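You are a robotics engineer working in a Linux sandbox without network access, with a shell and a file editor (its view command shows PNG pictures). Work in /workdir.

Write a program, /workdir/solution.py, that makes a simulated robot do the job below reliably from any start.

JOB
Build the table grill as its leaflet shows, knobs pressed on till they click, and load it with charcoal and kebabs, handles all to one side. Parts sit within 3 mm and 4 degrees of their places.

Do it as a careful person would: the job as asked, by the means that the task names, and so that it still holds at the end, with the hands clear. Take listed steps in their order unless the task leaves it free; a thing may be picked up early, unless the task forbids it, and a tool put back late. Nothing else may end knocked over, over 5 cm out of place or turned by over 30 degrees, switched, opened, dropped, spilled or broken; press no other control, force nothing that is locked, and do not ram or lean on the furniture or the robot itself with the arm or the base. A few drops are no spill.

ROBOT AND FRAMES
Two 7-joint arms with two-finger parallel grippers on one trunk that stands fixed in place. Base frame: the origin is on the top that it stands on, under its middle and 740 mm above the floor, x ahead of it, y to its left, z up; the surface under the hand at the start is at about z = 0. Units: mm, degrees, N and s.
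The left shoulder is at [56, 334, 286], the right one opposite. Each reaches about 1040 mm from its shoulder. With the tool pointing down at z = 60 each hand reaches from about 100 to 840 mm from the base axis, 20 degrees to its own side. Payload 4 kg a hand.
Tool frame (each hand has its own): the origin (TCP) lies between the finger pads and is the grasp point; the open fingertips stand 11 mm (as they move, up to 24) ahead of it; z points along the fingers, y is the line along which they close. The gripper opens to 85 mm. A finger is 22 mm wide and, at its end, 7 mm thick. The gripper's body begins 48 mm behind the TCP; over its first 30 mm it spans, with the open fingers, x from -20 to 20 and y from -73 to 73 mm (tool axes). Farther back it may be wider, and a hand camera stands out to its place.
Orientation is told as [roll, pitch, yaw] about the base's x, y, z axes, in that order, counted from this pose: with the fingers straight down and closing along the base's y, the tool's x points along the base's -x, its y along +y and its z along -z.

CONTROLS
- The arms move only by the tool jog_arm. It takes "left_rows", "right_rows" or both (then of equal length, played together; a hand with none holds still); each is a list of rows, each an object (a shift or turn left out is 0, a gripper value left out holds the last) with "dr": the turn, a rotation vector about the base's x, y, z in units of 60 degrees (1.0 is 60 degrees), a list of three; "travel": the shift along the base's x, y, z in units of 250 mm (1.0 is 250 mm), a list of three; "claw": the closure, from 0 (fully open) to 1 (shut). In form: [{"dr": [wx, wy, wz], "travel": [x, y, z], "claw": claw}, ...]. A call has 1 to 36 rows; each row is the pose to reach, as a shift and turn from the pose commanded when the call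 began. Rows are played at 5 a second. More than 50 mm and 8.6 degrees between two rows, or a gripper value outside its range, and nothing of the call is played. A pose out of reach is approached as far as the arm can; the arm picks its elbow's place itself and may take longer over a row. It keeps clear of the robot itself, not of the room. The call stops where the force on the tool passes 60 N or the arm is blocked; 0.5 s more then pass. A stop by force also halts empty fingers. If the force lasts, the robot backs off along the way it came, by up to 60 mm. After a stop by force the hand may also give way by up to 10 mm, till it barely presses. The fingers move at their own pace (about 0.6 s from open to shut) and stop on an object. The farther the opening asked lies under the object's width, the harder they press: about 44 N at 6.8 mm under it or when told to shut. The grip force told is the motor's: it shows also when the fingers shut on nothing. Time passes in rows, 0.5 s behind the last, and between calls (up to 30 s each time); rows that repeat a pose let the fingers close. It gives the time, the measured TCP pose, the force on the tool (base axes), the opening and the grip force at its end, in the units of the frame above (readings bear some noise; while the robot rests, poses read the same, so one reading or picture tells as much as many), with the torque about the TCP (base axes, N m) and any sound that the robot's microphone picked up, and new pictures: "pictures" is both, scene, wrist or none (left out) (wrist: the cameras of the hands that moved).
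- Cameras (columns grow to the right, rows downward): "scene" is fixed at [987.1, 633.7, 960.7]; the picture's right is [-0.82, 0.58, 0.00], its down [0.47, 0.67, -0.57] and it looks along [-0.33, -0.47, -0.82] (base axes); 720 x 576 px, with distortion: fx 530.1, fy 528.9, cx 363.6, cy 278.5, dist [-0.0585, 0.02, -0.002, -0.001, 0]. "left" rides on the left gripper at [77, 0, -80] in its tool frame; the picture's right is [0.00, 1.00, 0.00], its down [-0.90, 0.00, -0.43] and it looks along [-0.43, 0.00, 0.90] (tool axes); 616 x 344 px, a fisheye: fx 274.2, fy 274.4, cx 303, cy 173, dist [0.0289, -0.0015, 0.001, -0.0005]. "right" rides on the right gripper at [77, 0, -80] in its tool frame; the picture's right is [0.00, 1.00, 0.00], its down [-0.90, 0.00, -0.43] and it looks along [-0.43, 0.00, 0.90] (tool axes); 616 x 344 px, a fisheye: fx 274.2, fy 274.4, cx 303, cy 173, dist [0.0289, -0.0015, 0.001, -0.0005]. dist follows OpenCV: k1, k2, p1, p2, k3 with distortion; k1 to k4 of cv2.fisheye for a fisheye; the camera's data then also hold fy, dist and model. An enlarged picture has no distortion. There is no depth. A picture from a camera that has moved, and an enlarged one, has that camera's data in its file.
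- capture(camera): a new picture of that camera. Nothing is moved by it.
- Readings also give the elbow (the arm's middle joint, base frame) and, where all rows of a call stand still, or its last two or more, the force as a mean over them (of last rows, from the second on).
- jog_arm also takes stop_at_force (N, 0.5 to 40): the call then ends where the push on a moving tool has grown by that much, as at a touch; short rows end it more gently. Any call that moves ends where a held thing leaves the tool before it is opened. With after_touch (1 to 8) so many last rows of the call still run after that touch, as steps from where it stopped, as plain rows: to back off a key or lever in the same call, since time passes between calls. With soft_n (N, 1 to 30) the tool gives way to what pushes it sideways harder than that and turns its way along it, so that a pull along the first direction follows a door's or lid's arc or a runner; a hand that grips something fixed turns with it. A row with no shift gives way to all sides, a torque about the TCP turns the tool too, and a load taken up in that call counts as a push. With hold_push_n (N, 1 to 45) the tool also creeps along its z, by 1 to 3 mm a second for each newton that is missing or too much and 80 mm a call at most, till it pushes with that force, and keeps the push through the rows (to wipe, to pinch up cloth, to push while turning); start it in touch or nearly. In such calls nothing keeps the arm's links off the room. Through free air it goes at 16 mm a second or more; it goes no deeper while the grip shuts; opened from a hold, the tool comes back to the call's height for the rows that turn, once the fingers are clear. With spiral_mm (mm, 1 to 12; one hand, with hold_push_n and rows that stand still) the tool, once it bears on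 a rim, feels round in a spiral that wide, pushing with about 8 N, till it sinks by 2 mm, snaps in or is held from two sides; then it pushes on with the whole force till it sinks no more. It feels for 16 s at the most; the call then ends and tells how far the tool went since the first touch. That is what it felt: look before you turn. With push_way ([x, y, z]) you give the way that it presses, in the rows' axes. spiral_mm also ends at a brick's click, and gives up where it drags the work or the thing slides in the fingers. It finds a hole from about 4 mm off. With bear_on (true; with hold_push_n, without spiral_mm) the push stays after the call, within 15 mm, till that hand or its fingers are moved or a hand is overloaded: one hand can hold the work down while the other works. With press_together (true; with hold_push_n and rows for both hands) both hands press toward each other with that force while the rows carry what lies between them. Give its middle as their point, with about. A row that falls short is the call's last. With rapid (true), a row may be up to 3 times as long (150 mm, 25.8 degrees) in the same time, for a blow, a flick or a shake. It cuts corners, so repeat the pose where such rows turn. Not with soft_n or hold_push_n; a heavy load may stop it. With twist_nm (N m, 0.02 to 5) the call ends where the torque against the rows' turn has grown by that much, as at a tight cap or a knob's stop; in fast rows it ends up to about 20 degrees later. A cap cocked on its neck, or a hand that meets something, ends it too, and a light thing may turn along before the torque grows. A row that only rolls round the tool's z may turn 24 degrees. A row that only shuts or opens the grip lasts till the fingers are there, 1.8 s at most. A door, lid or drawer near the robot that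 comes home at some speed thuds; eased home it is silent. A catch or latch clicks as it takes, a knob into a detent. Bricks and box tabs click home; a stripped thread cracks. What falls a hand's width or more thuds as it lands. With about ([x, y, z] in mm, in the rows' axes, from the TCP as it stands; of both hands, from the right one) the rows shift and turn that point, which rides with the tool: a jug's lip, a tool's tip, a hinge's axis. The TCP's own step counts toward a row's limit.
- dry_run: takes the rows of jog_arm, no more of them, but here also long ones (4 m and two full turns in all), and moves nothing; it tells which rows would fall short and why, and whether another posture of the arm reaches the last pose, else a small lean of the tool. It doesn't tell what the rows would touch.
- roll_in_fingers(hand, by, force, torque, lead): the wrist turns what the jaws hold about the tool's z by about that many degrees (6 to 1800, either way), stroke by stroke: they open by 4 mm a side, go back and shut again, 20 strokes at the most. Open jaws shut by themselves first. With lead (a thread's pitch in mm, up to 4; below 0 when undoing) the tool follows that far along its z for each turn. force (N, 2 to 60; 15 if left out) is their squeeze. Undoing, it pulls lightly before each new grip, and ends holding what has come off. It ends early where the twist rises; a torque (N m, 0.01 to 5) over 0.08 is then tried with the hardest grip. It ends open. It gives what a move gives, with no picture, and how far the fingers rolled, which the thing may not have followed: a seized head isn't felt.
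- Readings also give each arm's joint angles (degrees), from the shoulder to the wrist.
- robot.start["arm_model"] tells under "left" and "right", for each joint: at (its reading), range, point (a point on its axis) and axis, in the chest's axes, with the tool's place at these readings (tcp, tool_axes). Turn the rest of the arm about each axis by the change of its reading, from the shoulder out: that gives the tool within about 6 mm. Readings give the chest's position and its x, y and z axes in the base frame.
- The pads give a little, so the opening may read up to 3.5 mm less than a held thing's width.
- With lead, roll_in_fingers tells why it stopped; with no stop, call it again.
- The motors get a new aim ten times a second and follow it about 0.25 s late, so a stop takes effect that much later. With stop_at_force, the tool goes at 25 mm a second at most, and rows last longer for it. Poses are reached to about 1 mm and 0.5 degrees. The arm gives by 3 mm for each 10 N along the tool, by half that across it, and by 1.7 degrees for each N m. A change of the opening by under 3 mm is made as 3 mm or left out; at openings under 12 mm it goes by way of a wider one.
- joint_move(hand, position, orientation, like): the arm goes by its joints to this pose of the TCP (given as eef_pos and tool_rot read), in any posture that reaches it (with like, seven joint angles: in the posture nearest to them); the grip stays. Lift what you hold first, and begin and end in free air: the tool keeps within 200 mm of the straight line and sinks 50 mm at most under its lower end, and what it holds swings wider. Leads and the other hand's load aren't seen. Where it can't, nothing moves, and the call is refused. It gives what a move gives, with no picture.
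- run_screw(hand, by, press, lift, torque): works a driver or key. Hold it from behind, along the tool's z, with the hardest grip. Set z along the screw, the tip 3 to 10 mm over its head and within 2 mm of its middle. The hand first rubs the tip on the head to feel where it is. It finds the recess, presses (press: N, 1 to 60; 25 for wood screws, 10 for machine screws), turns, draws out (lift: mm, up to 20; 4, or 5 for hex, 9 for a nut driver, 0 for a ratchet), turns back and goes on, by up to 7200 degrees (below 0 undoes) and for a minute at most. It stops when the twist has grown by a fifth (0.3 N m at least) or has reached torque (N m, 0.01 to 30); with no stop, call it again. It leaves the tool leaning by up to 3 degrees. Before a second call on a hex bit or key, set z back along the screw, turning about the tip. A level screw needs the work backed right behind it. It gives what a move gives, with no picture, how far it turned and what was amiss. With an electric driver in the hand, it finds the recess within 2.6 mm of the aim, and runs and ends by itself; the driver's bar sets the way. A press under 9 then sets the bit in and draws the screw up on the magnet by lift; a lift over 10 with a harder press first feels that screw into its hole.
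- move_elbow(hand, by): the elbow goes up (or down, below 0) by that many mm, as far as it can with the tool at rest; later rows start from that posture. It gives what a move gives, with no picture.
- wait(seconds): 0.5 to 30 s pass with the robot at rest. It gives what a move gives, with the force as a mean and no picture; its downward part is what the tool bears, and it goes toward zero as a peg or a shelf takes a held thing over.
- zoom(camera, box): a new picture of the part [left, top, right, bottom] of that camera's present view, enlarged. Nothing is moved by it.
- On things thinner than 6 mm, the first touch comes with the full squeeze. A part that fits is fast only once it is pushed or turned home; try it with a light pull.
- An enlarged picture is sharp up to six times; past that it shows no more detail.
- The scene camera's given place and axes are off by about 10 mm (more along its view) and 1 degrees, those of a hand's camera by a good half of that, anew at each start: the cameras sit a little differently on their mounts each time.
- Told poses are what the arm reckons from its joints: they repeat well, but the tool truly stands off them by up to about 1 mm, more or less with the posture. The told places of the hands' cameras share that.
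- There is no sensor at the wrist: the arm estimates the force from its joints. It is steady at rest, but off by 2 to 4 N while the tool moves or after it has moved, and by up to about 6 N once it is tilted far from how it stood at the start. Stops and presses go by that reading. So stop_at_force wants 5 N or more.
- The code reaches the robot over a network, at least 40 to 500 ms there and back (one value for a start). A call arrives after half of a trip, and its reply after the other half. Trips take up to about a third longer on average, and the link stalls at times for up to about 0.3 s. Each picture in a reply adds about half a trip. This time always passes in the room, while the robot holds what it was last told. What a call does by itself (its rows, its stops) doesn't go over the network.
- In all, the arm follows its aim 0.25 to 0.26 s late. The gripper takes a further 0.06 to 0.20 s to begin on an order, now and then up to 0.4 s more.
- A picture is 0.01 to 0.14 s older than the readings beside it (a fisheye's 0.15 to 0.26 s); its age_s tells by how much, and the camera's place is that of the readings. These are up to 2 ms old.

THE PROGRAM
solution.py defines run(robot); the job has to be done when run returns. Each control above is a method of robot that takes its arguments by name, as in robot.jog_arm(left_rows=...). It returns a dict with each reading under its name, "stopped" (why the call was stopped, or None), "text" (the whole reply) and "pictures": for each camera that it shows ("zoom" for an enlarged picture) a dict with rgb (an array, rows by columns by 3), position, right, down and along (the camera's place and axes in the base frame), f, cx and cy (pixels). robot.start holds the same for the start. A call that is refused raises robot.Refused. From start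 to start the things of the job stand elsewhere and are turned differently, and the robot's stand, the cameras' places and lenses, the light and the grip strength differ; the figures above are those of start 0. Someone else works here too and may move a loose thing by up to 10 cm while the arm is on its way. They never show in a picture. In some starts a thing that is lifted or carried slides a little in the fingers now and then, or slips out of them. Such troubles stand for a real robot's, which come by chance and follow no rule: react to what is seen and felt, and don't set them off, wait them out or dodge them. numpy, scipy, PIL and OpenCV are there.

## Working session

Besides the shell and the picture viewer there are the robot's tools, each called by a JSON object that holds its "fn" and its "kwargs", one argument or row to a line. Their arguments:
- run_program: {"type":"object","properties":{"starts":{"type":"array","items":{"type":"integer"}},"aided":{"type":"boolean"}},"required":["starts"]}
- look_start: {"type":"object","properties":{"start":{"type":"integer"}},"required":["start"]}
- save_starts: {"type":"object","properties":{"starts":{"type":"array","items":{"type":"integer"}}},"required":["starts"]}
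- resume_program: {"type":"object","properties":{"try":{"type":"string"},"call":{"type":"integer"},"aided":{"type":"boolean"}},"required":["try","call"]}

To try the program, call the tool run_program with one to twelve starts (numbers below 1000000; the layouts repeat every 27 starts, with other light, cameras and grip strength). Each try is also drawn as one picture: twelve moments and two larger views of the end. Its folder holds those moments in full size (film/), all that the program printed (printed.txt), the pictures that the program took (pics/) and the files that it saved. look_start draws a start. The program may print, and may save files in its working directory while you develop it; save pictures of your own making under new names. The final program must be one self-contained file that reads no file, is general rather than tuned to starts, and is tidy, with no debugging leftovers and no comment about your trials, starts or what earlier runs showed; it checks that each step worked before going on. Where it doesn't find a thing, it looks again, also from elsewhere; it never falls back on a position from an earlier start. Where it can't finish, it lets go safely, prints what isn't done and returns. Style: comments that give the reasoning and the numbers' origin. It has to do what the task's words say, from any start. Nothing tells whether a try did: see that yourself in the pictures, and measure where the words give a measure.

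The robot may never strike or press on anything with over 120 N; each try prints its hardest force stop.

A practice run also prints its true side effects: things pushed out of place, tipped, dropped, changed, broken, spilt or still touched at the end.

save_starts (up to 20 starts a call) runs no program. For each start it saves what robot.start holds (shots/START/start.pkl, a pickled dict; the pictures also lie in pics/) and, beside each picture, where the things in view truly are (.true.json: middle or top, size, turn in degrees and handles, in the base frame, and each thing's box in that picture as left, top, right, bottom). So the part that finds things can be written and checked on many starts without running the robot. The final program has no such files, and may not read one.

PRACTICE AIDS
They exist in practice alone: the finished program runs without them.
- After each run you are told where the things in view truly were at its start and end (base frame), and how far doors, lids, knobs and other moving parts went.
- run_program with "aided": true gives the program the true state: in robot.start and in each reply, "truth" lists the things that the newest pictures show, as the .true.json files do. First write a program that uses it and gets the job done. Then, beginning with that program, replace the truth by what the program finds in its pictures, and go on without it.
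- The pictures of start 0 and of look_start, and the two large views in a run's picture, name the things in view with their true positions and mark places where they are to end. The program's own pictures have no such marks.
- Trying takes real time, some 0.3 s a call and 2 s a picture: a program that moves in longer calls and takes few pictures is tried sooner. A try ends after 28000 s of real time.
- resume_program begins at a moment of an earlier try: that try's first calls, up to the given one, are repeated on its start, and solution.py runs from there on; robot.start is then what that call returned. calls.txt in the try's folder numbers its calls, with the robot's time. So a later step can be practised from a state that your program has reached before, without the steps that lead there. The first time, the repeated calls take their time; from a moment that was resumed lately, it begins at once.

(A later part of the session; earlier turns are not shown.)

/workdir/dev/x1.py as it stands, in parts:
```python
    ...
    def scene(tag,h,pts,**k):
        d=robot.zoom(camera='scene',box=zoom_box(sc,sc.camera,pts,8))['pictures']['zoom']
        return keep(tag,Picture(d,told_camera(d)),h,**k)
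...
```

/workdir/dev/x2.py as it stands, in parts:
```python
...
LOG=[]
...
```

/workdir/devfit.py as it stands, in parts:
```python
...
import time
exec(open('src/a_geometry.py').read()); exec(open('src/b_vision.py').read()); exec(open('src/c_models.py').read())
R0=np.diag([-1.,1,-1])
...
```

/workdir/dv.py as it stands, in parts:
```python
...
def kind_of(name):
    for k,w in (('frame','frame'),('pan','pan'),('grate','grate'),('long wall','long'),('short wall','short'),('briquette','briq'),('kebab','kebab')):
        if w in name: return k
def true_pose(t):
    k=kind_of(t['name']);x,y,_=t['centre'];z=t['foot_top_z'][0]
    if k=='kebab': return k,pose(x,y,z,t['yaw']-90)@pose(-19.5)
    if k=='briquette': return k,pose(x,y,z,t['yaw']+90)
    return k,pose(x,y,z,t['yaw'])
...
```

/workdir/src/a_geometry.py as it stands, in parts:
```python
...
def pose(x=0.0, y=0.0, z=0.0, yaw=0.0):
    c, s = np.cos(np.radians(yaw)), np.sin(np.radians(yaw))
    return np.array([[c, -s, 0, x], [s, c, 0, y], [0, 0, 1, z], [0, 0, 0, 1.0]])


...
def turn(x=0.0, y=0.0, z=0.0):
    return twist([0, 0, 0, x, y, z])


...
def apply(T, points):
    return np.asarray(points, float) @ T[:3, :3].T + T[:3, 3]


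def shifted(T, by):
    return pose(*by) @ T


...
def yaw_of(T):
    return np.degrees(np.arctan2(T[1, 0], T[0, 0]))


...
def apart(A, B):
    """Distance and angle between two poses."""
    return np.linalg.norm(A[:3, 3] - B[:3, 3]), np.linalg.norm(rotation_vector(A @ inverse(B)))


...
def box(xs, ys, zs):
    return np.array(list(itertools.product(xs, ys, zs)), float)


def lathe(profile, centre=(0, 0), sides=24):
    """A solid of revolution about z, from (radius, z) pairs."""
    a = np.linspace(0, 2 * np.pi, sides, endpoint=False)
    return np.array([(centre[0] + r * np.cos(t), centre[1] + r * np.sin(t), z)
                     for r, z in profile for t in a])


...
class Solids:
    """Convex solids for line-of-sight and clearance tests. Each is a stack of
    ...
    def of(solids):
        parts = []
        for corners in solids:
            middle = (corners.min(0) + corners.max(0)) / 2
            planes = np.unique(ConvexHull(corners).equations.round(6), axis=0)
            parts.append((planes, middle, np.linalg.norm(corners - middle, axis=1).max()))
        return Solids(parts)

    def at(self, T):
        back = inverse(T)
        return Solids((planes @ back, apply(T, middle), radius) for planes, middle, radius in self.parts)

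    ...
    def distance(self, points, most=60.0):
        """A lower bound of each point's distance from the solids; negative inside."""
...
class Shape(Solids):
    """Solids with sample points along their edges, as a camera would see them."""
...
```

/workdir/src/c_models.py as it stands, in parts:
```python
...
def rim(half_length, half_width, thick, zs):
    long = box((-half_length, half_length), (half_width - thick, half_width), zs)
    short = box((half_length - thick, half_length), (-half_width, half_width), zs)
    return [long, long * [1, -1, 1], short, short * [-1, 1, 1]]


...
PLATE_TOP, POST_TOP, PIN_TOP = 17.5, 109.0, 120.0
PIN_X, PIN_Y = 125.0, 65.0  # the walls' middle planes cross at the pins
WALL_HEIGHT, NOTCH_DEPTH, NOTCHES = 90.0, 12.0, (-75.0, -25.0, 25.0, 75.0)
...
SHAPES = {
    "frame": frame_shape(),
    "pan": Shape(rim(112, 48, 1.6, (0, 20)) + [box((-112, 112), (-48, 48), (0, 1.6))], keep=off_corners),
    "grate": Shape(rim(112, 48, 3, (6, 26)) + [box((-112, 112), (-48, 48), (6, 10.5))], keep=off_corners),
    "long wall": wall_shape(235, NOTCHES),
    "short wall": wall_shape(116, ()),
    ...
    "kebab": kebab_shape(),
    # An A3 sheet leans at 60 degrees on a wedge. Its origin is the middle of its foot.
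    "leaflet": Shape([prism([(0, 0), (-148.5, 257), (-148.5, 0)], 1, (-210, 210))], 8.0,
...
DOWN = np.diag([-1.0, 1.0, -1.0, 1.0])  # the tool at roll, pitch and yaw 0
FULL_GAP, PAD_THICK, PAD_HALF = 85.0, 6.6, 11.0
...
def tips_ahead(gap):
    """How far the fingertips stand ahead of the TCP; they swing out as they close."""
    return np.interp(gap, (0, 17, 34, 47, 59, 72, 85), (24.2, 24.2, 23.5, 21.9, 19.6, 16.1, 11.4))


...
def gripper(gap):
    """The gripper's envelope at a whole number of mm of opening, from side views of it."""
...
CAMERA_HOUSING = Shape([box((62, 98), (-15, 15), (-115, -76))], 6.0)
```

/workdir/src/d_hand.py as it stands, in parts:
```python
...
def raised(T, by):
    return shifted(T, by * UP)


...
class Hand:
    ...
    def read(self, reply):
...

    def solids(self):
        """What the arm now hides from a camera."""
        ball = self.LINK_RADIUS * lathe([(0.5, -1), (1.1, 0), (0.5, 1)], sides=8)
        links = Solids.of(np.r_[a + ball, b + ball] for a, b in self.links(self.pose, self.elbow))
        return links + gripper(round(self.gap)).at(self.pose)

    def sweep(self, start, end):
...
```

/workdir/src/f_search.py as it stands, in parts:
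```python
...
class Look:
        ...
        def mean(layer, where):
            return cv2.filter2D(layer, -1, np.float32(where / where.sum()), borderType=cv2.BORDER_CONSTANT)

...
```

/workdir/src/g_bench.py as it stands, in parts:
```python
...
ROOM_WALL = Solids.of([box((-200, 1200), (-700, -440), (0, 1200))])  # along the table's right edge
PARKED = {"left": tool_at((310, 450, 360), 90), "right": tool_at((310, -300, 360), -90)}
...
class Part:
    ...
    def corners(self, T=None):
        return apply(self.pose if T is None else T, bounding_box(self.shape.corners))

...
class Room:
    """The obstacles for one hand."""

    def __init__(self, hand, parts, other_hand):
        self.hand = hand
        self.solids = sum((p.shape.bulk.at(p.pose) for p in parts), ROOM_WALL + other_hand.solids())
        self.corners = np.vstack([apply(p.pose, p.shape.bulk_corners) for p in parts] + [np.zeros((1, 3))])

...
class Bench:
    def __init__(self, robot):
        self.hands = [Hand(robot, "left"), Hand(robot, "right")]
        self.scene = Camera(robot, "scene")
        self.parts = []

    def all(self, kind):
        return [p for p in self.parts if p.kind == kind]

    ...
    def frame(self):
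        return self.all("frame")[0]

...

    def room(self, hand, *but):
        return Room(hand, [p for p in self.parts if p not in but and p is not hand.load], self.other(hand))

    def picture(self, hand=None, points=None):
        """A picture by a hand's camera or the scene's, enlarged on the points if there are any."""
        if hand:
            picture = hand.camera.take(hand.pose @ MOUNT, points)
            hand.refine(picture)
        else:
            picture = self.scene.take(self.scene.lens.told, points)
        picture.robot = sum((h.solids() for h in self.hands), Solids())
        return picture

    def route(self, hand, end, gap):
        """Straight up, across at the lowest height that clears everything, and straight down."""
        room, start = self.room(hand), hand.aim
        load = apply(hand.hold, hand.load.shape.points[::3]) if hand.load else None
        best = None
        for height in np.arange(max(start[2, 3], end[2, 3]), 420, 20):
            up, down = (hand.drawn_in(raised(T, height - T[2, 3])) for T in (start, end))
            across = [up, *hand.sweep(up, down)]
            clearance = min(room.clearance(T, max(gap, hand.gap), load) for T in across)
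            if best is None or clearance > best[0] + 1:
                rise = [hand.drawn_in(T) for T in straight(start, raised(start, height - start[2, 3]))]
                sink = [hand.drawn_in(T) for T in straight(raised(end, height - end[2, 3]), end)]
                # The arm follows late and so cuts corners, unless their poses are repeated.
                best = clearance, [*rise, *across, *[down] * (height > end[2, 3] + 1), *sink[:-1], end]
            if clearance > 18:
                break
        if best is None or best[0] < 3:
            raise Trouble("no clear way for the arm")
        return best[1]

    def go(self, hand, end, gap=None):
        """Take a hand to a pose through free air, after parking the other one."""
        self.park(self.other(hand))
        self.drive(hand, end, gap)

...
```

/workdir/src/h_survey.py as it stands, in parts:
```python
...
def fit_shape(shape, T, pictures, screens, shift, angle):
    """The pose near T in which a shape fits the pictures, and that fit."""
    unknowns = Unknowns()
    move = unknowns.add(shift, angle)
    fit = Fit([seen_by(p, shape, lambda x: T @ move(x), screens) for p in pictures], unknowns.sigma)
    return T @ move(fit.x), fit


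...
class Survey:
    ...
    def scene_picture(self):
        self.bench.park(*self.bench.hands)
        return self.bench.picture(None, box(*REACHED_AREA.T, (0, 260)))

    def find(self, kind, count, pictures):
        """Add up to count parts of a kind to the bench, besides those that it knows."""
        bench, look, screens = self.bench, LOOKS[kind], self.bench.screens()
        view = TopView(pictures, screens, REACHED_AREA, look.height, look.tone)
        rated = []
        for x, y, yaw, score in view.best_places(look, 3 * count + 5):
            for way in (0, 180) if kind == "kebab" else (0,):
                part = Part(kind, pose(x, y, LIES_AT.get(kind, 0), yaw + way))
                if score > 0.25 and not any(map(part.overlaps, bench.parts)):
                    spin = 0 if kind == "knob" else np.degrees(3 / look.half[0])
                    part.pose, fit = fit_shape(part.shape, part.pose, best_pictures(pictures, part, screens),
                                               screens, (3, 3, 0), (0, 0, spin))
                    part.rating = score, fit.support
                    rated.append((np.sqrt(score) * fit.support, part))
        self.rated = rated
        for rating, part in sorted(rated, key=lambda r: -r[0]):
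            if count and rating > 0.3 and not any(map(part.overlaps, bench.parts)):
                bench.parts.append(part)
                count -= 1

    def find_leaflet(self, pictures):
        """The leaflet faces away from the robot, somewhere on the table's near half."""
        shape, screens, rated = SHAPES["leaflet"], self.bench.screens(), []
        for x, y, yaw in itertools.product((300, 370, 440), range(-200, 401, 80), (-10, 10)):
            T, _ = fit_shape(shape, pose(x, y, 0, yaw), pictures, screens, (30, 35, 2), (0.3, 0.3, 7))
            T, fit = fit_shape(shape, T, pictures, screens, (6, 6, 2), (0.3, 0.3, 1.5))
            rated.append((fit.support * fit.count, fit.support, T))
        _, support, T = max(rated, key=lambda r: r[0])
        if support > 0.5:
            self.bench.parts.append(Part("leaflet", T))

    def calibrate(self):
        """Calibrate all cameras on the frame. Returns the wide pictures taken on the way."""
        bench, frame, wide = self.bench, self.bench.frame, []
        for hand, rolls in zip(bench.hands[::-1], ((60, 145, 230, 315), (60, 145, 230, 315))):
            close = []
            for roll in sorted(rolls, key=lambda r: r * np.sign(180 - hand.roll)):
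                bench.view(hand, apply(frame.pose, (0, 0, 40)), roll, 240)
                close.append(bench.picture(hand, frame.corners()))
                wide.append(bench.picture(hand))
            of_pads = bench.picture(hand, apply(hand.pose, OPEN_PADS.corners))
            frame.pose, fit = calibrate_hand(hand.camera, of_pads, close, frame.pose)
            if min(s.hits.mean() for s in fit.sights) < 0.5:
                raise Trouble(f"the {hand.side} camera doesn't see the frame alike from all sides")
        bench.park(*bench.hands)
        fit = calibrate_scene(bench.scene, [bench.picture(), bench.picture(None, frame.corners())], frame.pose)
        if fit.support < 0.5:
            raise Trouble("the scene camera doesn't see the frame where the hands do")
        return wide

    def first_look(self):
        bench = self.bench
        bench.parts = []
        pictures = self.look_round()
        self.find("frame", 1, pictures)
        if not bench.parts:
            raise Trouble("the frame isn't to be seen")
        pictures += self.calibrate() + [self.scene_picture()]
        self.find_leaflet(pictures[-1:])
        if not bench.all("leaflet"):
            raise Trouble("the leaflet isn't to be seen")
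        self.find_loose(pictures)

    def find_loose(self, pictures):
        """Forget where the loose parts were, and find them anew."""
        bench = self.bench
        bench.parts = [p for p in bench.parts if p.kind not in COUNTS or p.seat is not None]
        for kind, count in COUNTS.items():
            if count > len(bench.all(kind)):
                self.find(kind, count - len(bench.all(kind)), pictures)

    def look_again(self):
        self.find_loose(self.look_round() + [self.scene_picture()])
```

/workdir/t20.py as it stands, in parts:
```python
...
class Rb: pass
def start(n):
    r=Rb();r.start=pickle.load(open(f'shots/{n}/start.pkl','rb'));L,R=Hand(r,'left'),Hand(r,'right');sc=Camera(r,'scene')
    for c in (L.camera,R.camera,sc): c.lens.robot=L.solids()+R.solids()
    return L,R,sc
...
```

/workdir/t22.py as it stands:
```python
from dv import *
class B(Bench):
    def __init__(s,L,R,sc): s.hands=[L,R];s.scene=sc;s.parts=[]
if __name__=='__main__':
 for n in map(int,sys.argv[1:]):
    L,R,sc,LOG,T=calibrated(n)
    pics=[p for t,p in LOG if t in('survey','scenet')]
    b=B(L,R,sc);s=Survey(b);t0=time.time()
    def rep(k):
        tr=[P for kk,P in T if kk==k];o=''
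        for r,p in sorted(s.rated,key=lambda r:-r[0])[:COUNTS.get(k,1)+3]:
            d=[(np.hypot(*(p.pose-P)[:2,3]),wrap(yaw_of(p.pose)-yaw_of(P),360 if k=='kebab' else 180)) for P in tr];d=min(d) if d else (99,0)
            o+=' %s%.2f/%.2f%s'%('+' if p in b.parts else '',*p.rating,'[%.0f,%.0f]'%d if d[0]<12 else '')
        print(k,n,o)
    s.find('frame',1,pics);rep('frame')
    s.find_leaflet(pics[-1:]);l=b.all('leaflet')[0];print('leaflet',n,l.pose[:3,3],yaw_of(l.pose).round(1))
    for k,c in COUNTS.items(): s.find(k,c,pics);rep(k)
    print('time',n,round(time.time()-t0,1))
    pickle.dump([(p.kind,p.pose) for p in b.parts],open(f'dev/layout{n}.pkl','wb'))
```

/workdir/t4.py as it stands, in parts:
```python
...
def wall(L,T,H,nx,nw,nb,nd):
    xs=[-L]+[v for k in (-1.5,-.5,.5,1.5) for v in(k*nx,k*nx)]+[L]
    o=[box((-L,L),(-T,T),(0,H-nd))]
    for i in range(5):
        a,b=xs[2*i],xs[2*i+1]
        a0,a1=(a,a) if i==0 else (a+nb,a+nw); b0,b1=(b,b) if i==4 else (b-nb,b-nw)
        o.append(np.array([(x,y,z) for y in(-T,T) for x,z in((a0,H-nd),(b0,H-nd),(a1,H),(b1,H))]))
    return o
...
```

```bash
cd /workdir && python - <<'E'
s=open('src/h_survey.py').read()
s=s.replace('''        pictures += self.calibrate() + [self.scene_picture()]
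        self.find_leaflet(pictures[-1:])
''','''        pictures += self.calibrate() + [self.scene_picture()]
        self.find_leaflet([bench.scene.lens, bench.picture()])
''').replace('rating > 0.3 and','rating > 0.45 and')
s=s.replace('''        for hand, rolls in zip(bench.hands[::-1], ((60, 145, 230, 315), (60, 145, 230, 315))):
            close = []
            for roll in sorted(rolls, key=lambda r: r * np.sign(180 - hand.roll)):
''','''        for hand in bench.hands[::-1]:
            close = []
            for roll in (55, 140, 220, 305)[::1 if hand.roll < 180 else -1]:
''')
open('src/h_survey.py','w').write(s)
s=open('src/g_bench.py').read()
s=s.replace('''        self.parts = []

''','''        self.scene.lens.robot = self.robot_solids()
        self.parts = []

    def robot_solids(self):
        return self.hands[0].solids() + self.hands[1].solids()

''',1).replace("picture.robot = sum((h.solids() for h in self.hands), Solids())","picture.robot = self.robot_solids()")
open('src/g_bench.py','w').write(s)
s=open('t22.py').read()
s=s.replace("s.find_leaflet(pics[-1:])","sc.lens.robot=__import__('t20').start(n)[2].lens.robot;s.find_leaflet([sc.lens]+[p for t,p in LOG if t=='scene'])")
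open('t22.py','w').write(s)
E
cat > src/i_plan.py <<'E'


# ----------------------------------------------------------------------------
# Planning: which hand takes which part, by which grip, to which seat.
# ----------------------------------------------------------------------------
# The leaflet's steps in their order, with each part's seat in the frame's axes.
# The grate stands in the pan, the briquettes lie across the grate, and a
# skewer lies in a notch of each long wall.
SEATS = {
    "pan": [pose(z=PLATE_TOP)],
    "grate": [pose(z=31.5)],
    "long wall": [pose(0, s * PIN_Y, PLATE_TOP) for s in (-1, 1)],
    "short wall": [pose(s * PIN_X, 0, PLATE_TOP, 90) for s in (-1, 1)],
    "knob": [pose(a * PIN_X, b * PIN_Y, POST_TOP) for a in (-1, 1) for b in (-1, 1)],
    "briquette": [pose(u, 0, 42, 90) for u in (-84, -42, 0, 42, 84)],
    "kebab": [pose(u, 0, PLATE_TOP + WALL_HEIGHT - NOTCH_DEPTH - 11.2, 90) for u in NOTCHES],
}
HOVER = 60.0  # above a grip: the fingers are clear of the part, and the camera sees it


def turns(kind):
    """The turns about the vertical after which a part is the same."""
    return [pose(yaw=a) for a in range(0, 360, {"knob": 30, "kebab": 360}.get(kind, 180))]


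def clear_of_grill(kind, seat):
    """How far above its seat a part is clear of the pins, or of the knobs on them."""
    return PIN_TOP + (20 if kind in ("briquette", "kebab") else 12) - seat[2, 3]


class Grip:
    """The tool's pose in a part's frame. The pads close on the spot (x, y), between the
    heights low and top, leaning about their closing line so that they still lie flat."""

    def __init__(self, spot, yaw, lean, low, top, width, opening, parting, doubt=0.0):
        self.width, self.opening, self.parting = width, opening, parting
        self.cost = doubt + (lean / 30) ** 2
        axes, a = pose(yaw=yaw) @ DOWN @ turn(y=lean), np.radians(abs(lean))
        # The pads' corners are rounded by 4.9 mm; the lower one comes to the height low.
        height = low + (tips_ahead(width) - 4.9) * np.cos(a) + (PAD_HALF - 4.9) * np.sin(a) + 4.9
        middle = (low + top) / 2
        self.tool = shifted(axes, np.array([*spot, middle]) - (height - middle) / np.cos(a) * axes[:3, 2])


def grips(spot, yaws, *sizes, **doubt):
    return [Grip(spot, yaw, lean, *sizes, **doubt) for yaw in yaws for lean in range(-36, 37, 6)]


GRIPS = {
    "pan": grips((0, 47.2), (0, 180), 6, 20, 1.6, 22, 14),
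    "grate": grips((0, 46.5), (0, 180), 12, 26, 3, 22, 15),
    "long wall": grips((0, 0), (0,), 68, 90, 3, 22, 15),
    "short wall": grips((0, 0), (0,), 68, 90, 3, 22, 15),
    "knob": grips((0, 0), (0,), 3, 18, 25, 42, 37),
    # Between the walls the fingers can open by only 5 mm. Across, a briquette is held by two edges.
    "briquette": grips((0, 0), (90,), 13, 28, 54, 72, 59) + grips((0, 0), (0,), 4, 24, 33, 50, 38, doubt=3.0),
    "kebab": grips((100, 0), (0, 180), 3, 18, 14, 32, 24),
}


class Move:
    """A hand takes a part, seen as turned by one of its symmetries, to a place."""

    def __init__(self, cost, hand, grip, part, turned, seat, place):
        self.cost, self.hand, self.grip = cost, hand, grip
        self.part, self.turned, self.seat, self.place = part, turned, seat, place


class Planner:
    def __init__(self, bench):
        self.bench = bench

    def cost(self, room, T, gap, rise):
        """How hard a tool pose is, with a straight rise from it; infinite if it can't be had."""
        strain = max(room.hand.strain(T), room.hand.strain(raised(T, rise)))
        if strain > 1:
            return np.inf
        clearance = min(room.clearance(raised(T, z), gap) for z in (0, 15, 35, 60))
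        return np.inf if clearance < 0.5 else 2 * strain ** 2 + 4 / (clearance + 1)

    def picks(self, hand, grip, parts, rooms):
        """The cheapest way to take one of the parts by a grip."""
        options = []
        for part, room in zip(parts, rooms):
            for turned in turns(part.kind):
                T = part.pose @ turned @ grip.tool
                cost = self.cost(room, T, grip.opening, HOVER)
                if cost < np.inf:
                    body = apply(turned @ grip.tool, np.r_[gripper(grip.opening).points, CAMERA_HOUSING.points])
                    if part.shape.distance(body, 10).min() > 3:
                        options.append((cost, part, turned))
        return min(options, key=lambda o: o[0], default=None)

    def places(self, room, grip, kind, places, rise):
        """The cheapest way to set a part down at one of the places."""
        options = [(self.cost(room, place @ turned @ grip.tool, grip.parting, rise), k, turned)
                   for k, place in enumerate(places) for turned in turns(kind)]
        best = min(options, key=lambda o: o[0])
        return best if best[0] < np.inf else None

    def to_seat(self, parts, seats):
        """The cheapest move of one of the parts to one of the seats, or None."""
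        bench, kind, moves = self.bench, parts[0].kind, []
        places = [bench.frame.pose @ seat for seat in seats]
        for hand in bench.hands:
            rooms, room = [bench.room(hand, part) for part in parts], bench.room(hand, *parts)
            change = 0.4 * (apart(hand.pose, PARKED[hand.side])[0] < 20)
            for grip in GRIPS[kind]:
                pick = self.picks(hand, grip, parts, rooms)
                place = pick and self.places(room, grip, kind, places, clear_of_grill(kind, seats[0]))
                if place:
                    moves.append(Move(change + grip.cost + pick[0] + place[0], hand, grip, pick[1], pick[2],
                                      seats[place[1]], seats[place[1]] @ place[2]))
        return min(moves, key=lambda m: m.cost, default=None)
E
python - <<'E'
s=open('/workdir/src/g_bench.py').read()
s=s.replace('''    def __init__(self, hand, parts, other_hand):
        self.hand = hand
        self.solids = sum((p.shape.bulk.at(p.pose) for p in parts), ROOM_WALL + other_hand.solids())
''','''    def __init__(self, hand, parts, other_arm):
        self.hand = hand
        self.solids = sum((p.shape.bulk.at(p.pose) for p in parts), ROOM_WALL + other_arm)
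''').replace('''    def room(self, hand, *but):
        return Room(hand, [p for p in self.parts if p not in but and p is not hand.load], self.other(hand))
''','''    def room(self, hand, *but, parked=True):
        other = self.other(hand)
        return Room(hand, [p for p in self.parts if p not in but and p is not hand.load],
                    other.solids(PARKED[other.side] if parked else None))
''').replace("room, start = self.room(hand), hand.aim","room, start = self.room(hand, parked=False), hand.aim")
open('/workdir/src/g_bench.py','w').write(s)
s=open('/workdir/src/d_hand.py').read()
s=s.replace('''    def solids(self):
        """What the arm now hides from a camera."""
        ball = self.LINK_RADIUS * lathe([(0.5, -1), (1.1, 0), (0.5, 1)], sides=8)
        links = Solids.of(np.r_[a + ball, b + ball] for a, b in self.links(self.pose, self.elbow))
        return links + gripper(round(self.gap)).at(self.pose)
''','''    def solids(self, T=None):
        """The arm as it stands, or as it would with its tool at T."""
        T, elbow = (self.pose, self.elbow) if T is None else (T, None)
        ball = self.LINK_RADIUS * lathe([(0.5, -1), (1.1, 0), (0.5, 1)], sides=8)
        links = Solids.of(np.r_[a + ball, b + ball] for a, b in self.links(T, elbow))
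        return links + gripper(round(self.gap)).at(T)
''')
open('/workdir/src/d_hand.py','w').write(s)
E
(python t22.py 3 7 8 13 15 > /tmp/a & python t22.py 19 22 23 24 26 > /tmp/b; wait); cat /tmp/a /tmp/b | grep leaf
cat > t23.py <<'E'
from dv import *
from t20 import start,Rb
def bench(n):
    r=Rb();r.start=pickle.load(open(f'shots/{n}/start.pkl','rb'));b=Bench(r)
    if os.path.exists(f'dev/layout{n}.pkl'): b.parts=[Part(k,T) for k,T in pickle.load(open(f'dev/layout{n}.pkl','rb'))]
    else:
        th={}
        for f in glob.glob(f'shots/{n}/pics/*.true.json'):
            for t in json.load(open(f))['things']:
                if kind_of(t['name']): th[tuple(t['centre'])]=true_pose(t)
        b.parts=[Part(k,T) for k,T in th.values()]
        Survey(b).find_leaflet([b.scene.lens])
    return b
if __name__=='__main__':
  for n in map(int,sys.argv[1:]):
    b=bench(n);pl=Planner(b);t0=time.time();o=''
    for kind,seats in SEATS.items():
        seats=list(seats);o+=' | '+kind[:2]
        if kind=='knob' and not b.all('knob'):
            for s in seats: p=Part('knob',b.frame.pose@s);p.seat=s;b.parts.append(p)
            continue
        if kind=='kebab':
            loose=b.all(kind)
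            seats=min(([s@pose(yaw=a) for s in seats] for a in (0,180)),key=lambda ss:sum(getattr(pl.to_seat(loose,[s]),'cost',99) for s in ss))
        while seats:
            loose=[p for p in b.all(kind) if p.seat is None]
            if not loose: break
            m=pl.to_seat(loose,seats)
            if not m: o+=' NONE'+str([(p.pose[:2,3].round(),round(yaw_of(p.pose))) for p in loose]).replace('array','');break
            o+=' %s%.1f'%(m.hand.side[0],m.cost)
            m.part.pose=b.frame.pose@m.place;m.part.seat=m.seat;seats=[s for s in seats if s is not m.seat]
    print(n,'%.0fs'%(time.time()-t0),o,flush=True)
E
(python t23.py $(seq 0 13) > /tmp/a & python t23.py $(seq 14 26) > /tmp/b; wait); cat /tmp/a /tmp/b
```

```text
leaflet 3 [362.53  40.81  12.2 ] -0.9
leaflet 7 [353.96  30.26   6.64] -2.0
leaflet 8 [370.46 -32.88   0.87] -2.4
leaflet 13 [365.49  94.2    1.22] -0.0
leaflet 15 [367.16  95.16   2.09] -4.3
leaflet 19 [347.87  80.04   2.72] 1.7
leaflet 22 [403.2  109.49  10.99] -1.6
leaflet 23 [355.36  79.29   5.77] 0.6
leaflet 24 [342.76  70.93  -0.85] 2.2
leaflet 26 [345.97  93.09   4.25] 0.7
0 11s  | pa r1.3 | gr NONE[(([460., 417.]), 78)] | lo r0.4 l0.5 | sh r0.4 l0.7 | kn | br l2.4 l2.2 l2.5 NONE[(([805., -66.]), 41), (([662.,  40.]), 10)] | ke l0.7 l0.7 l3.7 NONE[(([691., 506.]), -4)]
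1 9s  | pa r1.3 | gr NONE[(([471., 393.]), 100)] | lo r0.4 l0.5 | sh r0.4 l0.7 | kn | br l1.8 l2.0 r2.5 NONE[(([742.,  17.]), 178), (([782.,  97.]), 166)] | ke l0.7 l0.7 l2.9 l3.2
2 11s  | pa r2.3 | gr NONE[(([432., 405.]), 86)] | lo r0.4 r0.7 | sh r0.4 r0.8 | kn | br l1.6 r1.6 l1.7 l2.2 NONE[(([666.,  32.]), 180)] | ke l0.7 l0.7 l3.0 l3.6
3 29s  | pa r1.4 | gr NONE[(([372., 386.]), 168)] | lo r0.4 r0.6 | sh r0.4 r1.1 | kn l1.0 l1.0 r1.0 r1.0 | br l1.5 l1.7 r2.3 l3.2 l4.0 | ke l0.6 l0.6 l2.4 l2.7
4 7s  | pa r1.3 | gr NONE[(([464., 415.]), 85)] | lo r0.4 r0.7 | sh r0.4 l1.0 | kn | br l2.4 l2.7 NONE[(([808.,  -8.]), -140), (([776.,  57.]), -175), (([690., 145.]), 174)] | ke l0.5 l0.5 l2.2 l2.4
5 10s  | pa r1.3 | gr NONE[(([382., 427.]), -85)] | lo r0.4 l0.7 | sh r0.4 l0.5 | kn | br l1.5 r2.4 l2.7 NONE[(([679.,  12.]), -15), (([776.,  28.]), -159)] | ke l0.5 l0.5 l1.6 l2.2
6 10s  | pa r3.3 | gr NONE[(([458., 439.]), 88)] | lo r0.4 r0.7 | sh r0.4 r1.1 | kn | br l2.1 r2.2 r2.6 NONE[(([827.,   9.]), -81), (([680.,  65.]), -165)] | ke l0.7 l0.7 l3.8 NONE[(([697., 445.]), -1)]
7 23s  | pa r1.5 | gr NONE[(([405., 386.]), 11)] | lo r0.4 r0.7 | sh r0.4 r1.0 | kn r1.0 l1.0 r1.4 l1.6 | br l2.0 NONE[(([678., -10.]), 150), (([775.,   6.]), 18), (([684.,  88.]), 161), (([800., 103.]), 165)] | ke l0.7 l0.7 l2.5 NONE[(([689., 498.]), -6)]
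8 19s  | pa r1.3 | gr NONE[(([469., 424.]), 80)] | lo l0.4 r0.4 | sh r0.4 l0.5 | kn r0.9 r1.1 l1.3 r1.5 | br r1.9 l1.9 l2.0 l2.6 NONE[(([798., 118.]), 162)] | ke l0.7 l0.6 l1.8 l2.8
9 8s  | pa r1.4 | gr NONE[(([476., 382.]), 89)] | lo r0.4 l0.9 | sh r0.4 r2.0 | kn | br r1.6 l2.5 r3.5 l3.6 NONE[(([798., 212.]), 160)] | ke l0.7 l0.7 l3.0 l3.4
10 11s  | pa r1.3 | gr NONE[(([360., 440.]), 62)] | lo r0.4 l0.5 | sh r0.4 l0.7 | kn | br r2.1 l2.3 l1.9 l5.0 NONE[(([665., 105.]), -164)] | ke l0.5 l0.6 l2.5 l2.9
11 10s  | pa r3.1 | gr NONE[(([481., 385.]), 94)] | lo r0.4 l0.7 | sh r0.4 l1.5 | kn | br l1.6 r1.7 l2.8 NONE[(([769., -24.]), 168), (([779.,  47.]), 175)] | ke l0.5 l0.5 l2.3 l2.5
12 11s  | pa r1.4 | gr NONE[(([379., 409.]), 18)] | lo r0.4 l0.6 | sh r0.4 l1.4 | kn | br l1.9 l1.6 r2.1 r3.9 NONE[(([783.,  26.]), -15)] | ke l0.5 l0.5 l2.2 l2.4
13 27s  | pa r1.3 | gr NONE[(([446., 372.]), 81)] | lo r0.4 l0.8 | sh r0.4 l0.7 | kn l0.9 r1.1 l1.2 l1.4 | br l2.1 l2.3 r4.7 NONE[(([799.,  -5.]), 8), (([779.,  87.]), 167)] | ke l0.6 l0.6 l1.5 l2.7
14 8s  | pa r1.3 | gr NONE[(([499., 376.]), 93)] | lo r0.4 r0.6 | sh r0.4 l1.0 | kn | br l2.8 l3.9 r3.9 NONE[(([779.,  18.]), -168), (([762.,  79.]), 173)] | ke l0.7 l0.7 l3.5 l4.2
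15 26s  | pa r1.3 | gr NONE[(([461., 386.]), 88)] | lo r0.4 l0.8 | sh r0.4 l0.9 | kn l1.0 l1.2 l1.4 r3.2 | br l1.7 l1.7 l1.8 l2.5 l4.3 | ke l0.7 l0.7 l2.6 NONE[(([682., 511.]), 0)]
16 8s  | pa r1.3 | gr NONE[(([463., 441.]), -131)] | lo r0.4 l0.4 | sh r0.4 l0.7 | kn | br l1.6 r4.0 l4.4 NONE[(([678.,  42.]), -28), (([793., 160.]), 165)] | ke l0.7 l0.8 l4.2 NONE[(([691., 504.]), 2)]
17 8s  | pa r2.6 | gr NONE[(([395., 445.]), -2)] | lo r0.4 l0.5 | sh r0.4 l1.2 | kn | br l1.7 l3.1 l3.7 NONE[(([762., -49.]), -4), (([823., 157.]), 5)] | ke l0.6 l0.7 l2.6 l3.1
18 9s  | pa r1.3 | gr NONE[(([431., 423.]), 166)] | lo r0.4 r0.7 | sh r0.4 l0.5 | kn | br l1.7 l1.8 l2.1 r3.2 l3.9 | ke l0.7 l0.7 l3.3 l4.1
19 25s  | pa r2.2 | gr NONE[(([434., 361.]), 91)] | lo r0.4 r0.3 | sh r0.4 r1.2 | kn l0.9 l0.9 l1.0 l1.3 | br l1.5 r1.5 l2.9 l3.2 NONE[(([785., 177.]), 157)] | ke l0.7 l0.7 l2.1 l3.6
20 10s  | pa r2.7 | gr NONE[(([365., 427.]), -166)] | lo r0.4 l0.5 | sh r0.4 r1.1 | kn | br r1.8 l1.8 r2.2 l3.0 NONE[(([801., 221.]), -166)] | ke l0.5 l0.5 l2.5 l3.4
21 10s  | pa r1.3 | gr NONE[(([344., 423.]), -179)] | lo r0.4 r0.6 | sh r0.4 l0.8 | kn | br l1.7 l2.1 r2.1 l3.5 NONE[(([766., 240.]), 168)] | ke l0.6 l0.6 l2.4 l2.6
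22 21s  | pa r1.5 | gr NONE[(([425., 403.]), 178)] | lo r0.4 r2.0 | sh r0.4 r1.7 | kn l1.0 r1.0 l1.2 l1.9 | br r1.7 l1.7 r3.8 NONE[(([816., -15.]), 32), (([839.,  62.]), 20)] | ke l1.1 l1.2 NONE[(([738., 421.]), -2), (([740., 477.]), -2)]
23 22s  | pa r1.3 | gr NONE[(([437., 454.]), 49)] | lo r0.4 r0.6 | sh r0.4 r1.2 | kn l0.9 l0.9 l1.4 l2.1 | br l2.2 r2.6 r2.8 NONE[(([798., 201.]), 1), (([707.,  75.]), 14)] | ke l0.7 l0.6 l2.5 l3.9
24 32s  | pa r2.4 | gr NONE[(([448., 428.]), 107)] | lo r0.4 r0.3 | sh r0.4 r0.9 | kn l0.9 r1.0 l1.1 l1.1 | br r1.5 l1.5 l1.6 NONE[(([755., -44.]), 16), (([776.,  43.]), 0)] | ke l0.6 l0.7 l1.8 l3.4
25 10s  | pa NONE[(([ 762., -241.]), 90)] | gr NONE[(([471., 378.]), 92)] | lo r0.4 l0.7 | sh r0.4 r1.1 | kn | br l1.7 l1.9 r2.8 r3.2 NONE[(([801., 227.]), -175)] | ke l0.7 l0.6 l3.2 l3.4
26 29s  | pa r1.5 | gr NONE[(([475., 407.]), 100)] | lo r0.4 r0.6 | sh r0.4 r0.8 | kn l0.9 r0.9 r1.0 l1.1 | br l1.8 l1.5 r2.2 r3.6 NONE[(([782., 102.]), 162)] | ke l0.7 l0.7 l2.5 l3.6
```

```bash
cd /workdir && python - <<'E'
s=open('src/i_plan.py').read()
a=s.index('GRIPS = {')
s=s[:a]+'''def rim_grips(half_width, *sizes):
    """A tray is held by the middle of its long rim, or off the middle if that is crowded."""
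    return [grip for x in (0, -60, 60) for grip in grips((x, half_width), (0, 180), *sizes, doubt=abs(x) / 20)]


# Low, top, the part's width, the opening to take it and the opening to let it go.
GRIPS = {
    "pan": rim_grips(47.2, 6, 20, 1.6, 22, 14),
    "grate": rim_grips(46.5, 12, 26, 3, 22, 15),
    "long wall": grips((0, 0), (0,), 68, 90, 3, 22, 15),
    "short wall": grips((0, 0), (0,), 68, 90, 3, 22, 15),
    "knob": grips((0, 0), (0,), 3, 18, 25, 42, 37),
    "briquette": grips((0, 0), (90,), 13, 28, 54, 72, 59),  # the walls leave room for 59 only
    "kebab": grips((100, 0), (0, 180), 3, 18, 14, 32, 22) + grips((110, 0), (0, 180), 3, 18, 14, 32, 22, doubt=1.0),
}
# Across, a briquette is held by two edges only, which serves to bring it nearer.
SPARE_GRIPS = {"briquette": grips((0, 0), (0,), 4, 24, 33, 50, 45, doubt=1.0)}


class Option:
    """One end of a move: a part or a seat, the symmetric turn it is taken in, and its cost."""

    def __init__(self, cost, item, turned):
        self.cost, self.item, self.turned = cost, item, turned


class Move:
    def __init__(self, hand, grip, pick, place):
        self.hand, self.grip, self.pick, self.place = hand, grip, pick, place
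        idle = apart(hand.pose, PARKED[hand.side])[0] < 20
        self.cost = grip.cost + pick.cost + place.cost + 0.4 * idle


def cheapest(options):
    return min((o for o in options if o and o.cost < np.inf), key=lambda o: o.cost, default=None)


class Planner:
    """Options are tabled by way of holding, that is by (hand, grip)."""

    def __init__(self, bench, kind):
        self.bench, self.kind = bench, kind
        self.ways = list(itertools.product(bench.hands, GRIPS[kind]))

    @staticmethod
    def cost(room, T, gap, rise):
        """How hard a tool pose is, with a straight rise from it; infinite if it can't be had."""
        strain, clearance = max(room.hand.strain(T), room.hand.strain(raised(T, rise))), np.inf
        for z in (0, 15, 35, 60):
            if strain > 1 or (clearance := min(clearance, room.clearance(raised(T, z), gap))) < 0.5:
                return np.inf
        return 2 * strain ** 2 + 4 / (clearance + 1)

    def picks(self, ways, parts, *gone):
        rooms = {(hand, part): self.bench.room(hand, part, *gone) for hand in self.bench.hands for part in parts}
        return {(hand, grip): cheapest(
            Option(self.cost(rooms[hand, part], part.pose @ turned @ grip.tool, grip.opening, HOVER), part, turned)
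            for part in parts for turned in turns(self.kind)) for hand, grip in ways if grip.suits(SHAPES[self.kind])}

    def places(self, ways, base, seat, rise, *gone):
        rooms = {hand: self.bench.room(hand, *gone) for hand in self.bench.hands}
        return {(hand, grip): cheapest(
            Option(self.cost(rooms[hand], base @ seat @ turned @ grip.tool, grip.parting, rise), seat, turned)
            for turned in turns(self.kind)) for hand, grip in ways}

    def on_frame(self, ways, seat, parts):
        return self.places(ways, self.bench.frame.pose, seat, clear_of_grill(self.kind, seat), *parts)

    @staticmethod
    def join(picks, places):
        return cheapest(Move(*way, picks[way], place) for way, place in places.items() if place and picks.get(way))

    def direct(self, parts, seats):
        """For each seat the cheapest move of one of the parts there, or None."""
        picks = self.picks(self.ways, parts)
        return [self.join(picks, self.on_frame([w for w in picks if picks[w]], seat, parts)) for seat in seats]

    def by_way_of_table(self, parts, seat):
        """A move to a spot that another part has left, from which a part can go on to a seat."""
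        picks = self.picks(self.ways + list(itertools.product(self.bench.hands, SPARE_GRIPS.get(self.kind, []))), parts)
        onward, moves = self.on_frame(self.ways, seat, parts), []
        for spot, yaw in itertools.product(self.bench.vacated, range(0, 180, 30)):
            there = Part(self.kind, pose(*spot, 0, yaw))
            if self.bench.room(self.bench.hands[0]).solids.distance(apply(there.pose, there.shape.points)).min() > 8:
                first = self.join(picks, self.places([w for w in picks if picks[w]], np.eye(4), there.pose, HOVER))
                second = first and self.join(self.picks([w for w in onward if onward[w]], [there]), onward)
                if second:
                    first.cost += second.cost
                    moves.append(first)
        return cheapest(moves)
'''
s=s.replace('''axes[:3, 2])


def grips''','''axes[:3, 2])

    def suits(self, shape):
        """Whether the open gripper and its camera stay off the part itself."""
        points = apply(self.tool, np.r_[gripper(self.opening).points, CAMERA_HOUSING.points])
        return shape.distance(points, 10).min() > 1


def grips''')
open('src/i_plan.py','w').write(s)

s=open('src/c_models.py').read()
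s=s.replace('''    # An A3 sheet''','''    "rack": Shape([box((-85, 85), (-83, 83), (0, 10)), box((-40, 40), (-72, 72), (10, 35))], 20.0),
    "tray": Shape(rim(115, 115, 5, (0, 10)) + [box((-115, 115), (-115, 115), (0, 3))], 20.0),
    # An A3 sheet''')
open('src/c_models.py','w').write(s)

s=open('src/g_bench.py').read()
s=s.replace('''        self.parts = []

''','''        self.parts = []
        self.holders = {}  # the rack and the tray, which matter only as obstacles
        self.vacated = []  # spots of bare table

''',1).replace('''        return Room(hand, [p for p in self.parts if p not in but and p is not hand.load],
                    other.solids(PARKED[other.side] if parked else None))
''','''        parts = [p for p in self.parts if p not in but and p is not hand.load]
        return Room(hand, parts + list(self.holders.values()), other.solids(PARKED[other.side] if parked else None))
''')
open('src/g_bench.py','w').write(s)

s=open('src/h_survey.py').read()
s=s.replace('''                self.find(kind, count - len(bench.all(kind)), pictures)
''','''                self.find(kind, count - len(bench.all(kind)), pictures)
        self.find_holders()

    def find_holders(self):
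        """A full rack or tray lies centred under its four parts."""
        for holder, kinds in (("rack", ("long wall", "short wall")), ("tray", ("kebab",))):
            parts = [p for p in self.bench.parts if p.kind in kinds and p.seat is None]
            if len(parts) == 4:
                x, y, _ = np.mean([p.corners() for p in parts], (0, 1))
                self.bench.holders[holder] = Part(holder, pose(x, y, 0, yaw_of(parts[0].pose)))
''')
s=s.replace('''    def find_leaflet(self, pictures):
        """The leaflet faces away from the robot, somewhere on the table's near half."""
        shape, screens, rated = SHAPES["leaflet"], self.bench.screens(), []
        for x, y, yaw in itertools.product((300, 370, 440), range(-200, 401, 80), (-10, 10)):
            T, _ = fit_shape(shape, pose(x, y, 0, yaw), pictures, screens, (30, 35, 2), (0.3, 0.3, 7))
            T, fit = fit_shape(shape, T, pictures, screens, (6, 6, 2), (0.3, 0.3, 1.5))
            rated.append((fit.support * fit.count, fit.support, T))
        _, support, T = max(rated, key=lambda r: r[0])
        if support > 0.5:
            self.bench.parts.append(Part("leaflet", T))
''','''    def find_leaflet(self, overviews, pictures):
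        """The leaflet faces away from the robot, somewhere on the table's near half. The scene
        camera proposes its place; its printed lines can mislead one camera, but not all."""
        shape, screens, rated = SHAPES["leaflet"], self.bench.screens(), []
        for x, y in itertools.product((310, 390), range(-200, 401, 60)):
            T, _ = fit_shape(shape, pose(x, y), overviews, screens, (35, 30, 3), (0.3, 0.3, 8))
            if all(apart(T, r[2])[0] > 10 for r in rated):
                T, fit = fit_shape(shape, T, overviews + pictures, screens, (8, 8, 0), (0, 0, 1.5))
                rated.append((fit.support * fit.count, fit.support, T))
        _, support, T = max(rated, key=lambda r: r[0])
        self.rated = rated
        if support > 0.4:
            self.bench.parts.append(Part("leaflet", T))
''').replace("self.find_leaflet([bench.scene.lens, bench.picture()])","self.find_leaflet([bench.scene.lens, bench.picture()], pictures)")
open('src/h_survey.py','w').write(s)
s=open('t22.py').read()
s=s.replace("if t=='scene'])","if t=='scene'],pics[:-1]);print('leaf',n,[(int(a),round(b,2),T[:2,3].round()) for a,b,T in sorted(s.rated,key=lambda r:-r[0])[:3]],round(time.time()-t0))").replace("[(int(a),round(b,2),T[:2,3].round()) for","['%d %.2f %s'%(a,b,T[:2,3].round()) for")
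open('t22.py','w').write(s)
s=open('t23.py').read()
s=s.replace("find_leaflet([b.scene.lens])","find_leaflet([b.scene.lens],[])").replace("    return b\n","    Survey(b).find_holders()\n    return b\n")
s=s[:s.index("if __name__")]+'''if __name__=='__main__':
  for n in map(int,sys.argv[1:]):
    b=bench(n);t0=time.time();o=''
    for kind,seats in SEATS.items():
        seats=list(seats);o+=' | '+kind[:2];pl=Planner(b,kind)
        if kind=='knob' and not b.all('knob'):
            for s in seats: p=Part('knob',b.frame.pose@s);p.seat=s;b.parts.append(p)
            continue
        if kind=='kebab':
            loose=b.all(kind)
            seats=min(([s@pose(yaw=a) for s in seats] for a in (0,180)),key=lambda ss:sum(m.cost if m else 20 for m in pl.direct(loose,ss)))
        while seats:
            loose=[p for p in b.all(kind) if p.seat is None]
            if not loose: break
            ms=[m for m in pl.direct(loose,seats) if m]
            if not ms:
                m=pl.by_way_of_table(loose,seats[0])
                if not m: o+=' NONE'+str([(p.pose[:2,3].round(),round(yaw_of(p.pose))) for p in loose]).replace('array','');break
                o+=' (%s%.1f)'%(m.hand.side[0],m.cost);m.pick.item.pose=m.place.item;continue
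            m=max(ms,key=lambda m:m.cost);p=m.pick.item
            o+=' %s%.1f'%(m.hand.side[0],m.cost)
            if p.pose[2,3]<2: b.vacated.append(p.pose[:2,3])
            p.pose=b.frame.pose@m.place.item;p.seat=m.place.item;seats=[s for s in seats if s is not p.seat]
    print(n,'%.0fs'%(time.time()-t0),o,flush=True)
'''
open('t23.py','w').write(s)
E
(python t22.py 3 7 8 13 15 > /tmp/a & python t22.py 19 22 23 24 26 > /tmp/b; wait); cat /tmp/a /tmp/b | grep 'leaf '
```

```text
leaf 3 ['838 0.78 [358.  34.]', '729 0.69 [361.  36.]', '623 0.61 [363. 131.]'] 10
leaf 7 ['618 0.62 [356.  31.]', '581 0.62 [360. 137.]', '539 0.55 [360. 237.]'] 9
leaf 8 ['705 0.70 [381. -30.]', '704 0.70 [387. -25.]', '580 0.53 [393.  65.]'] 9
leaf 13 ['759 0.75 [369. -18.]', '747 0.74 [365. -22.]', '666 0.62 [372. 188.]'] 11
leaf 15 ['861 0.85 [369. 100.]', '859 0.84 [369. 100.]', '744 0.74 [380. 208.]'] 10
leaf 19 ['738 0.77 [352.  85.]', '634 0.61 [346. 165.]', '541 0.60 [350. -31.]'] 10
leaf 22 ['803 0.81 [402. 110.]', '734 0.73 [406. 221.]', '703 0.71 [405. 193.]'] 9
leaf 23 ['687 0.74 [360.  81.]', '470 0.50 [356. 191.]', '468 0.50 [356. 191.]'] 8
leaf 24 ['748 0.80 [357.  80.]', '618 0.60 [357. 164.]', '558 0.54 [355. 161.]'] 11
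leaf 26 ['782 0.87 [355.  97.]', '652 0.66 [355. 184.]', '585 0.60 [351. 205.]'] 10
```

```bash
cd /workdir && (timeout 570 python t23.py $(seq 0 13) > /tmp/a & timeout 570 python t23.py $(seq 14 26) > /tmp/b; wait); cat /tmp/a /tmp/b
```

```text
0 13s  | pa r1.3 | gr l0.7 | lo l0.6 r0.4 | sh l0.9 r0.3 | kn | br l2.8 l2.4 l2.5 (l3.1) l1.5 (l3.5) l1.5 | ke l2.5 l2.7 l1.3 l1.8
1 13s  | pa r1.3 | gr l0.7 | lo l0.5 r0.4 | sh l0.8 r0.3 | kn | br l1.8 l2.1 r2.9 (l3.2) l1.5 (l3.2) l1.5 | ke l2.5 l2.5 l1.4 l1.4
2 11s  | pa r2.3 | gr l0.7 | lo r0.9 r0.3 | sh r1.0 r0.3 | kn | br l1.7 l1.7 r2.0 l2.2 (l3.2) l1.5 | ke l2.5 l2.5 l1.4 l1.5
3 22s  | pa r1.4 | gr l0.7 | lo l0.6 r0.4 | sh l1.2 r0.3 | kn l1.0 l1.0 l1.1 l1.1 | br l1.5 l1.8 r2.7 l3.2 l4.0 | ke l2.5 l2.5 l1.4 l1.4
4 19s  | pa r1.3 | gr l0.7 | lo r0.8 r0.3 | sh l1.2 r0.3 | kn | br l2.7 l2.4 (l3.0) l1.5 (l3.3) l1.5 (l3.4) l1.5 | ke l2.3 l2.4 l1.2 l1.4
5 14s  | pa r1.3 | gr l0.7 | lo l0.5 r0.3 | sh l0.6 r0.3 | kn | br l1.7 r2.6 l3.0 (l3.0) l1.5 (l4.4) l1.5 | ke l2.2 l2.0 l1.2 l1.3
6 12s  | pa r3.3 | gr l0.7 | lo r0.9 r0.4 | sh r1.4 r0.3 | kn | br l2.2 r2.4 r3.0 (r3.1) r1.5 (l3.4) l1.5 | ke l2.7 l2.8 l1.5 l1.7
7 32s  | pa r1.5 | gr l0.7 | lo r0.9 r0.3 | sh r1.3 r0.3 | kn l1.0 r1.1 r1.4 l2.8 | br l2.1 (l3.2) l1.5 (l3.3) l1.5 (l3.6) l1.5 NONE[(([678., -10.]), 150)] | ke l2.5 l2.7 l1.4 l1.8
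8 21s  | pa r1.3 | gr l0.7 | lo l0.4 r0.4 | sh l0.5 r0.3 | kn l1.2 r1.0 l1.3 r1.5 | br l2.0 l2.1 r2.5 l3.0 (l3.2) l1.5 | ke l2.5 l2.5 l1.4 l1.5
9 9s  | pa r1.4 | gr l0.7 | lo l1.1 r0.4 | sh r2.3 r0.3 | kn | br l1.8 l2.8 l3.8 r3.9 (l3.2) l1.5 | ke l2.5 l2.5 l1.4 l1.5
10 10s  | pa r1.3 | gr l0.7 | lo l0.6 r0.4 | sh l0.9 r0.3 | kn | br l2.3 l2.0 r2.2 l5.3 (l3.1) l1.5 | ke l2.4 l2.5 l1.3 l1.4
11 14s  | pa r3.1 | gr l0.7 | lo l0.8 r0.4 | sh l1.7 r0.3 | kn | br l1.8 r2.4 l3.0 (r3.4) l1.5 (l3.4) l1.5 | ke l2.4 l2.4 l1.2 l1.4
12 10s  | pa r1.4 | gr l0.7 | lo l0.7 r0.4 | sh l1.7 r0.3 | kn | br l2.0 l1.6 r2.3 r4.6 (l3.7) l1.6 | ke l2.4 l2.4 l1.2 l1.4
13 29s  | pa r1.3 | gr l0.7 | lo l0.8 r0.3 | sh l0.9 r0.3 | kn l0.9 l1.2 r1.1 l1.4 | br l2.3 l2.9 r4.7 (l3.2) l1.5 (r3.7) l1.5 | ke l2.5 l2.5 l1.4 l1.4
14 17s  | pa r1.3 | gr l0.7 | lo r0.8 r0.3 | sh l1.2 r0.3 | kn | br l2.9 r4.3 (l3.3) l1.5 (l3.4) l1.5 (l3.7) l1.5 | ke l2.6 l2.7 l1.4 l1.6
15 18s  | pa r1.3 | gr l0.7 | lo l0.6 r0.4 | sh l1.1 r0.3 | kn l1.1 l1.2 l1.4 r5.9 | br l1.7 l1.8 l1.8 l2.9 l4.3 | ke l2.5 l2.7 l1.4 l1.7
16 15s  | pa r1.3 | gr l0.7 | lo l0.5 r0.4 | sh l0.9 r0.3 | kn | br l1.6 l4.8 (l3.2) l1.5 (r3.2) r2.0 (l3.8) l1.5 | ke l2.8 l3.0 l1.5 l1.8
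17 15s  | pa r2.6 | gr l0.7 | lo l0.6 r0.4 | sh l1.4 r0.3 | kn | br l1.7 l3.2 (r3.2) r2.1 (r3.4) r1.5 (l3.9) l1.5 | ke l2.5 l2.5 l1.4 l1.4
18 8s  | pa r1.3 | gr l0.7 | lo l0.6 r0.3 | sh l0.7 r0.3 | kn | br l1.7 l2.0 l2.2 r3.6 l3.9 | ke l2.5 l2.6 l1.4 l1.6
19 29s  | pa r2.2 | gr l0.7 | lo r0.4 r0.3 | sh r1.4 r0.3 | kn l0.9 l0.9 l1.0 r1.3 | br l1.5 r1.6 l3.0 l3.1 (l3.1) l1.5 | ke l2.5 l2.5 l1.4 l1.5
20 11s  | pa r2.7 | gr l0.7 | lo l0.6 r0.4 | sh r1.4 r0.3 | kn | br l2.0 r2.1 r2.6 l3.0 (l3.6) l1.5 | ke l2.4 l2.4 l1.2 l1.5
21 9s  | pa r1.3 | gr l0.7 | lo l0.7 r0.3 | sh l0.9 r0.3 | kn | br l1.8 r2.4 r2.3 l3.8 (l3.1) l1.5 | ke l2.5 l2.5 l1.4 l1.4
22 24s  | pa r1.5 | gr l0.7 | lo r1.8 r0.4 | sh r2.0 r0.3 | kn r1.0 l1.0 l1.2 l2.3 | br l1.8 l1.9 l3.9 (l3.6) l1.5 (l4.8) l1.5 | ke l4.2 l4.5 l1.9 l2.2
23 26s  | pa r1.3 | gr l0.7 | lo l0.5 r0.4 | sh r1.5 r0.3 | kn l0.9 l0.9 l1.4 l2.1 | br l2.6 r2.8 r3.3 (l3.2) l1.5 (l4.1) l1.5 | ke l2.6 l2.6 l1.4 l1.6
24 40s  | pa r2.4 | gr l0.7 | lo r0.5 r0.3 | sh r1.1 r0.3 | kn l0.9 l1.0 l1.1 l1.1 | br l1.5 r1.5 l1.6 (r3.2) r1.5 (l3.4) r1.5 | ke l2.5 l2.5 l1.3 l1.5
25 10s  | pa r4.6 | gr l0.7 | lo l0.8 r0.4 | sh r1.3 r0.3 | kn | br l1.7 l2.0 l2.8 r3.6 (l3.2) l1.5 | ke l2.5 l2.6 l1.4 l1.5
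26 26s  | pa r1.5 | gr l0.7 | lo r0.6 r0.4 | sh r0.9 r0.3 | kn l0.9 r0.9 r0.9 l1.1 | br l2.1 l1.5 r2.5 r4.0 (l3.2) l1.5 | ke l2.5 l2.5 l1.4 l1.5
```

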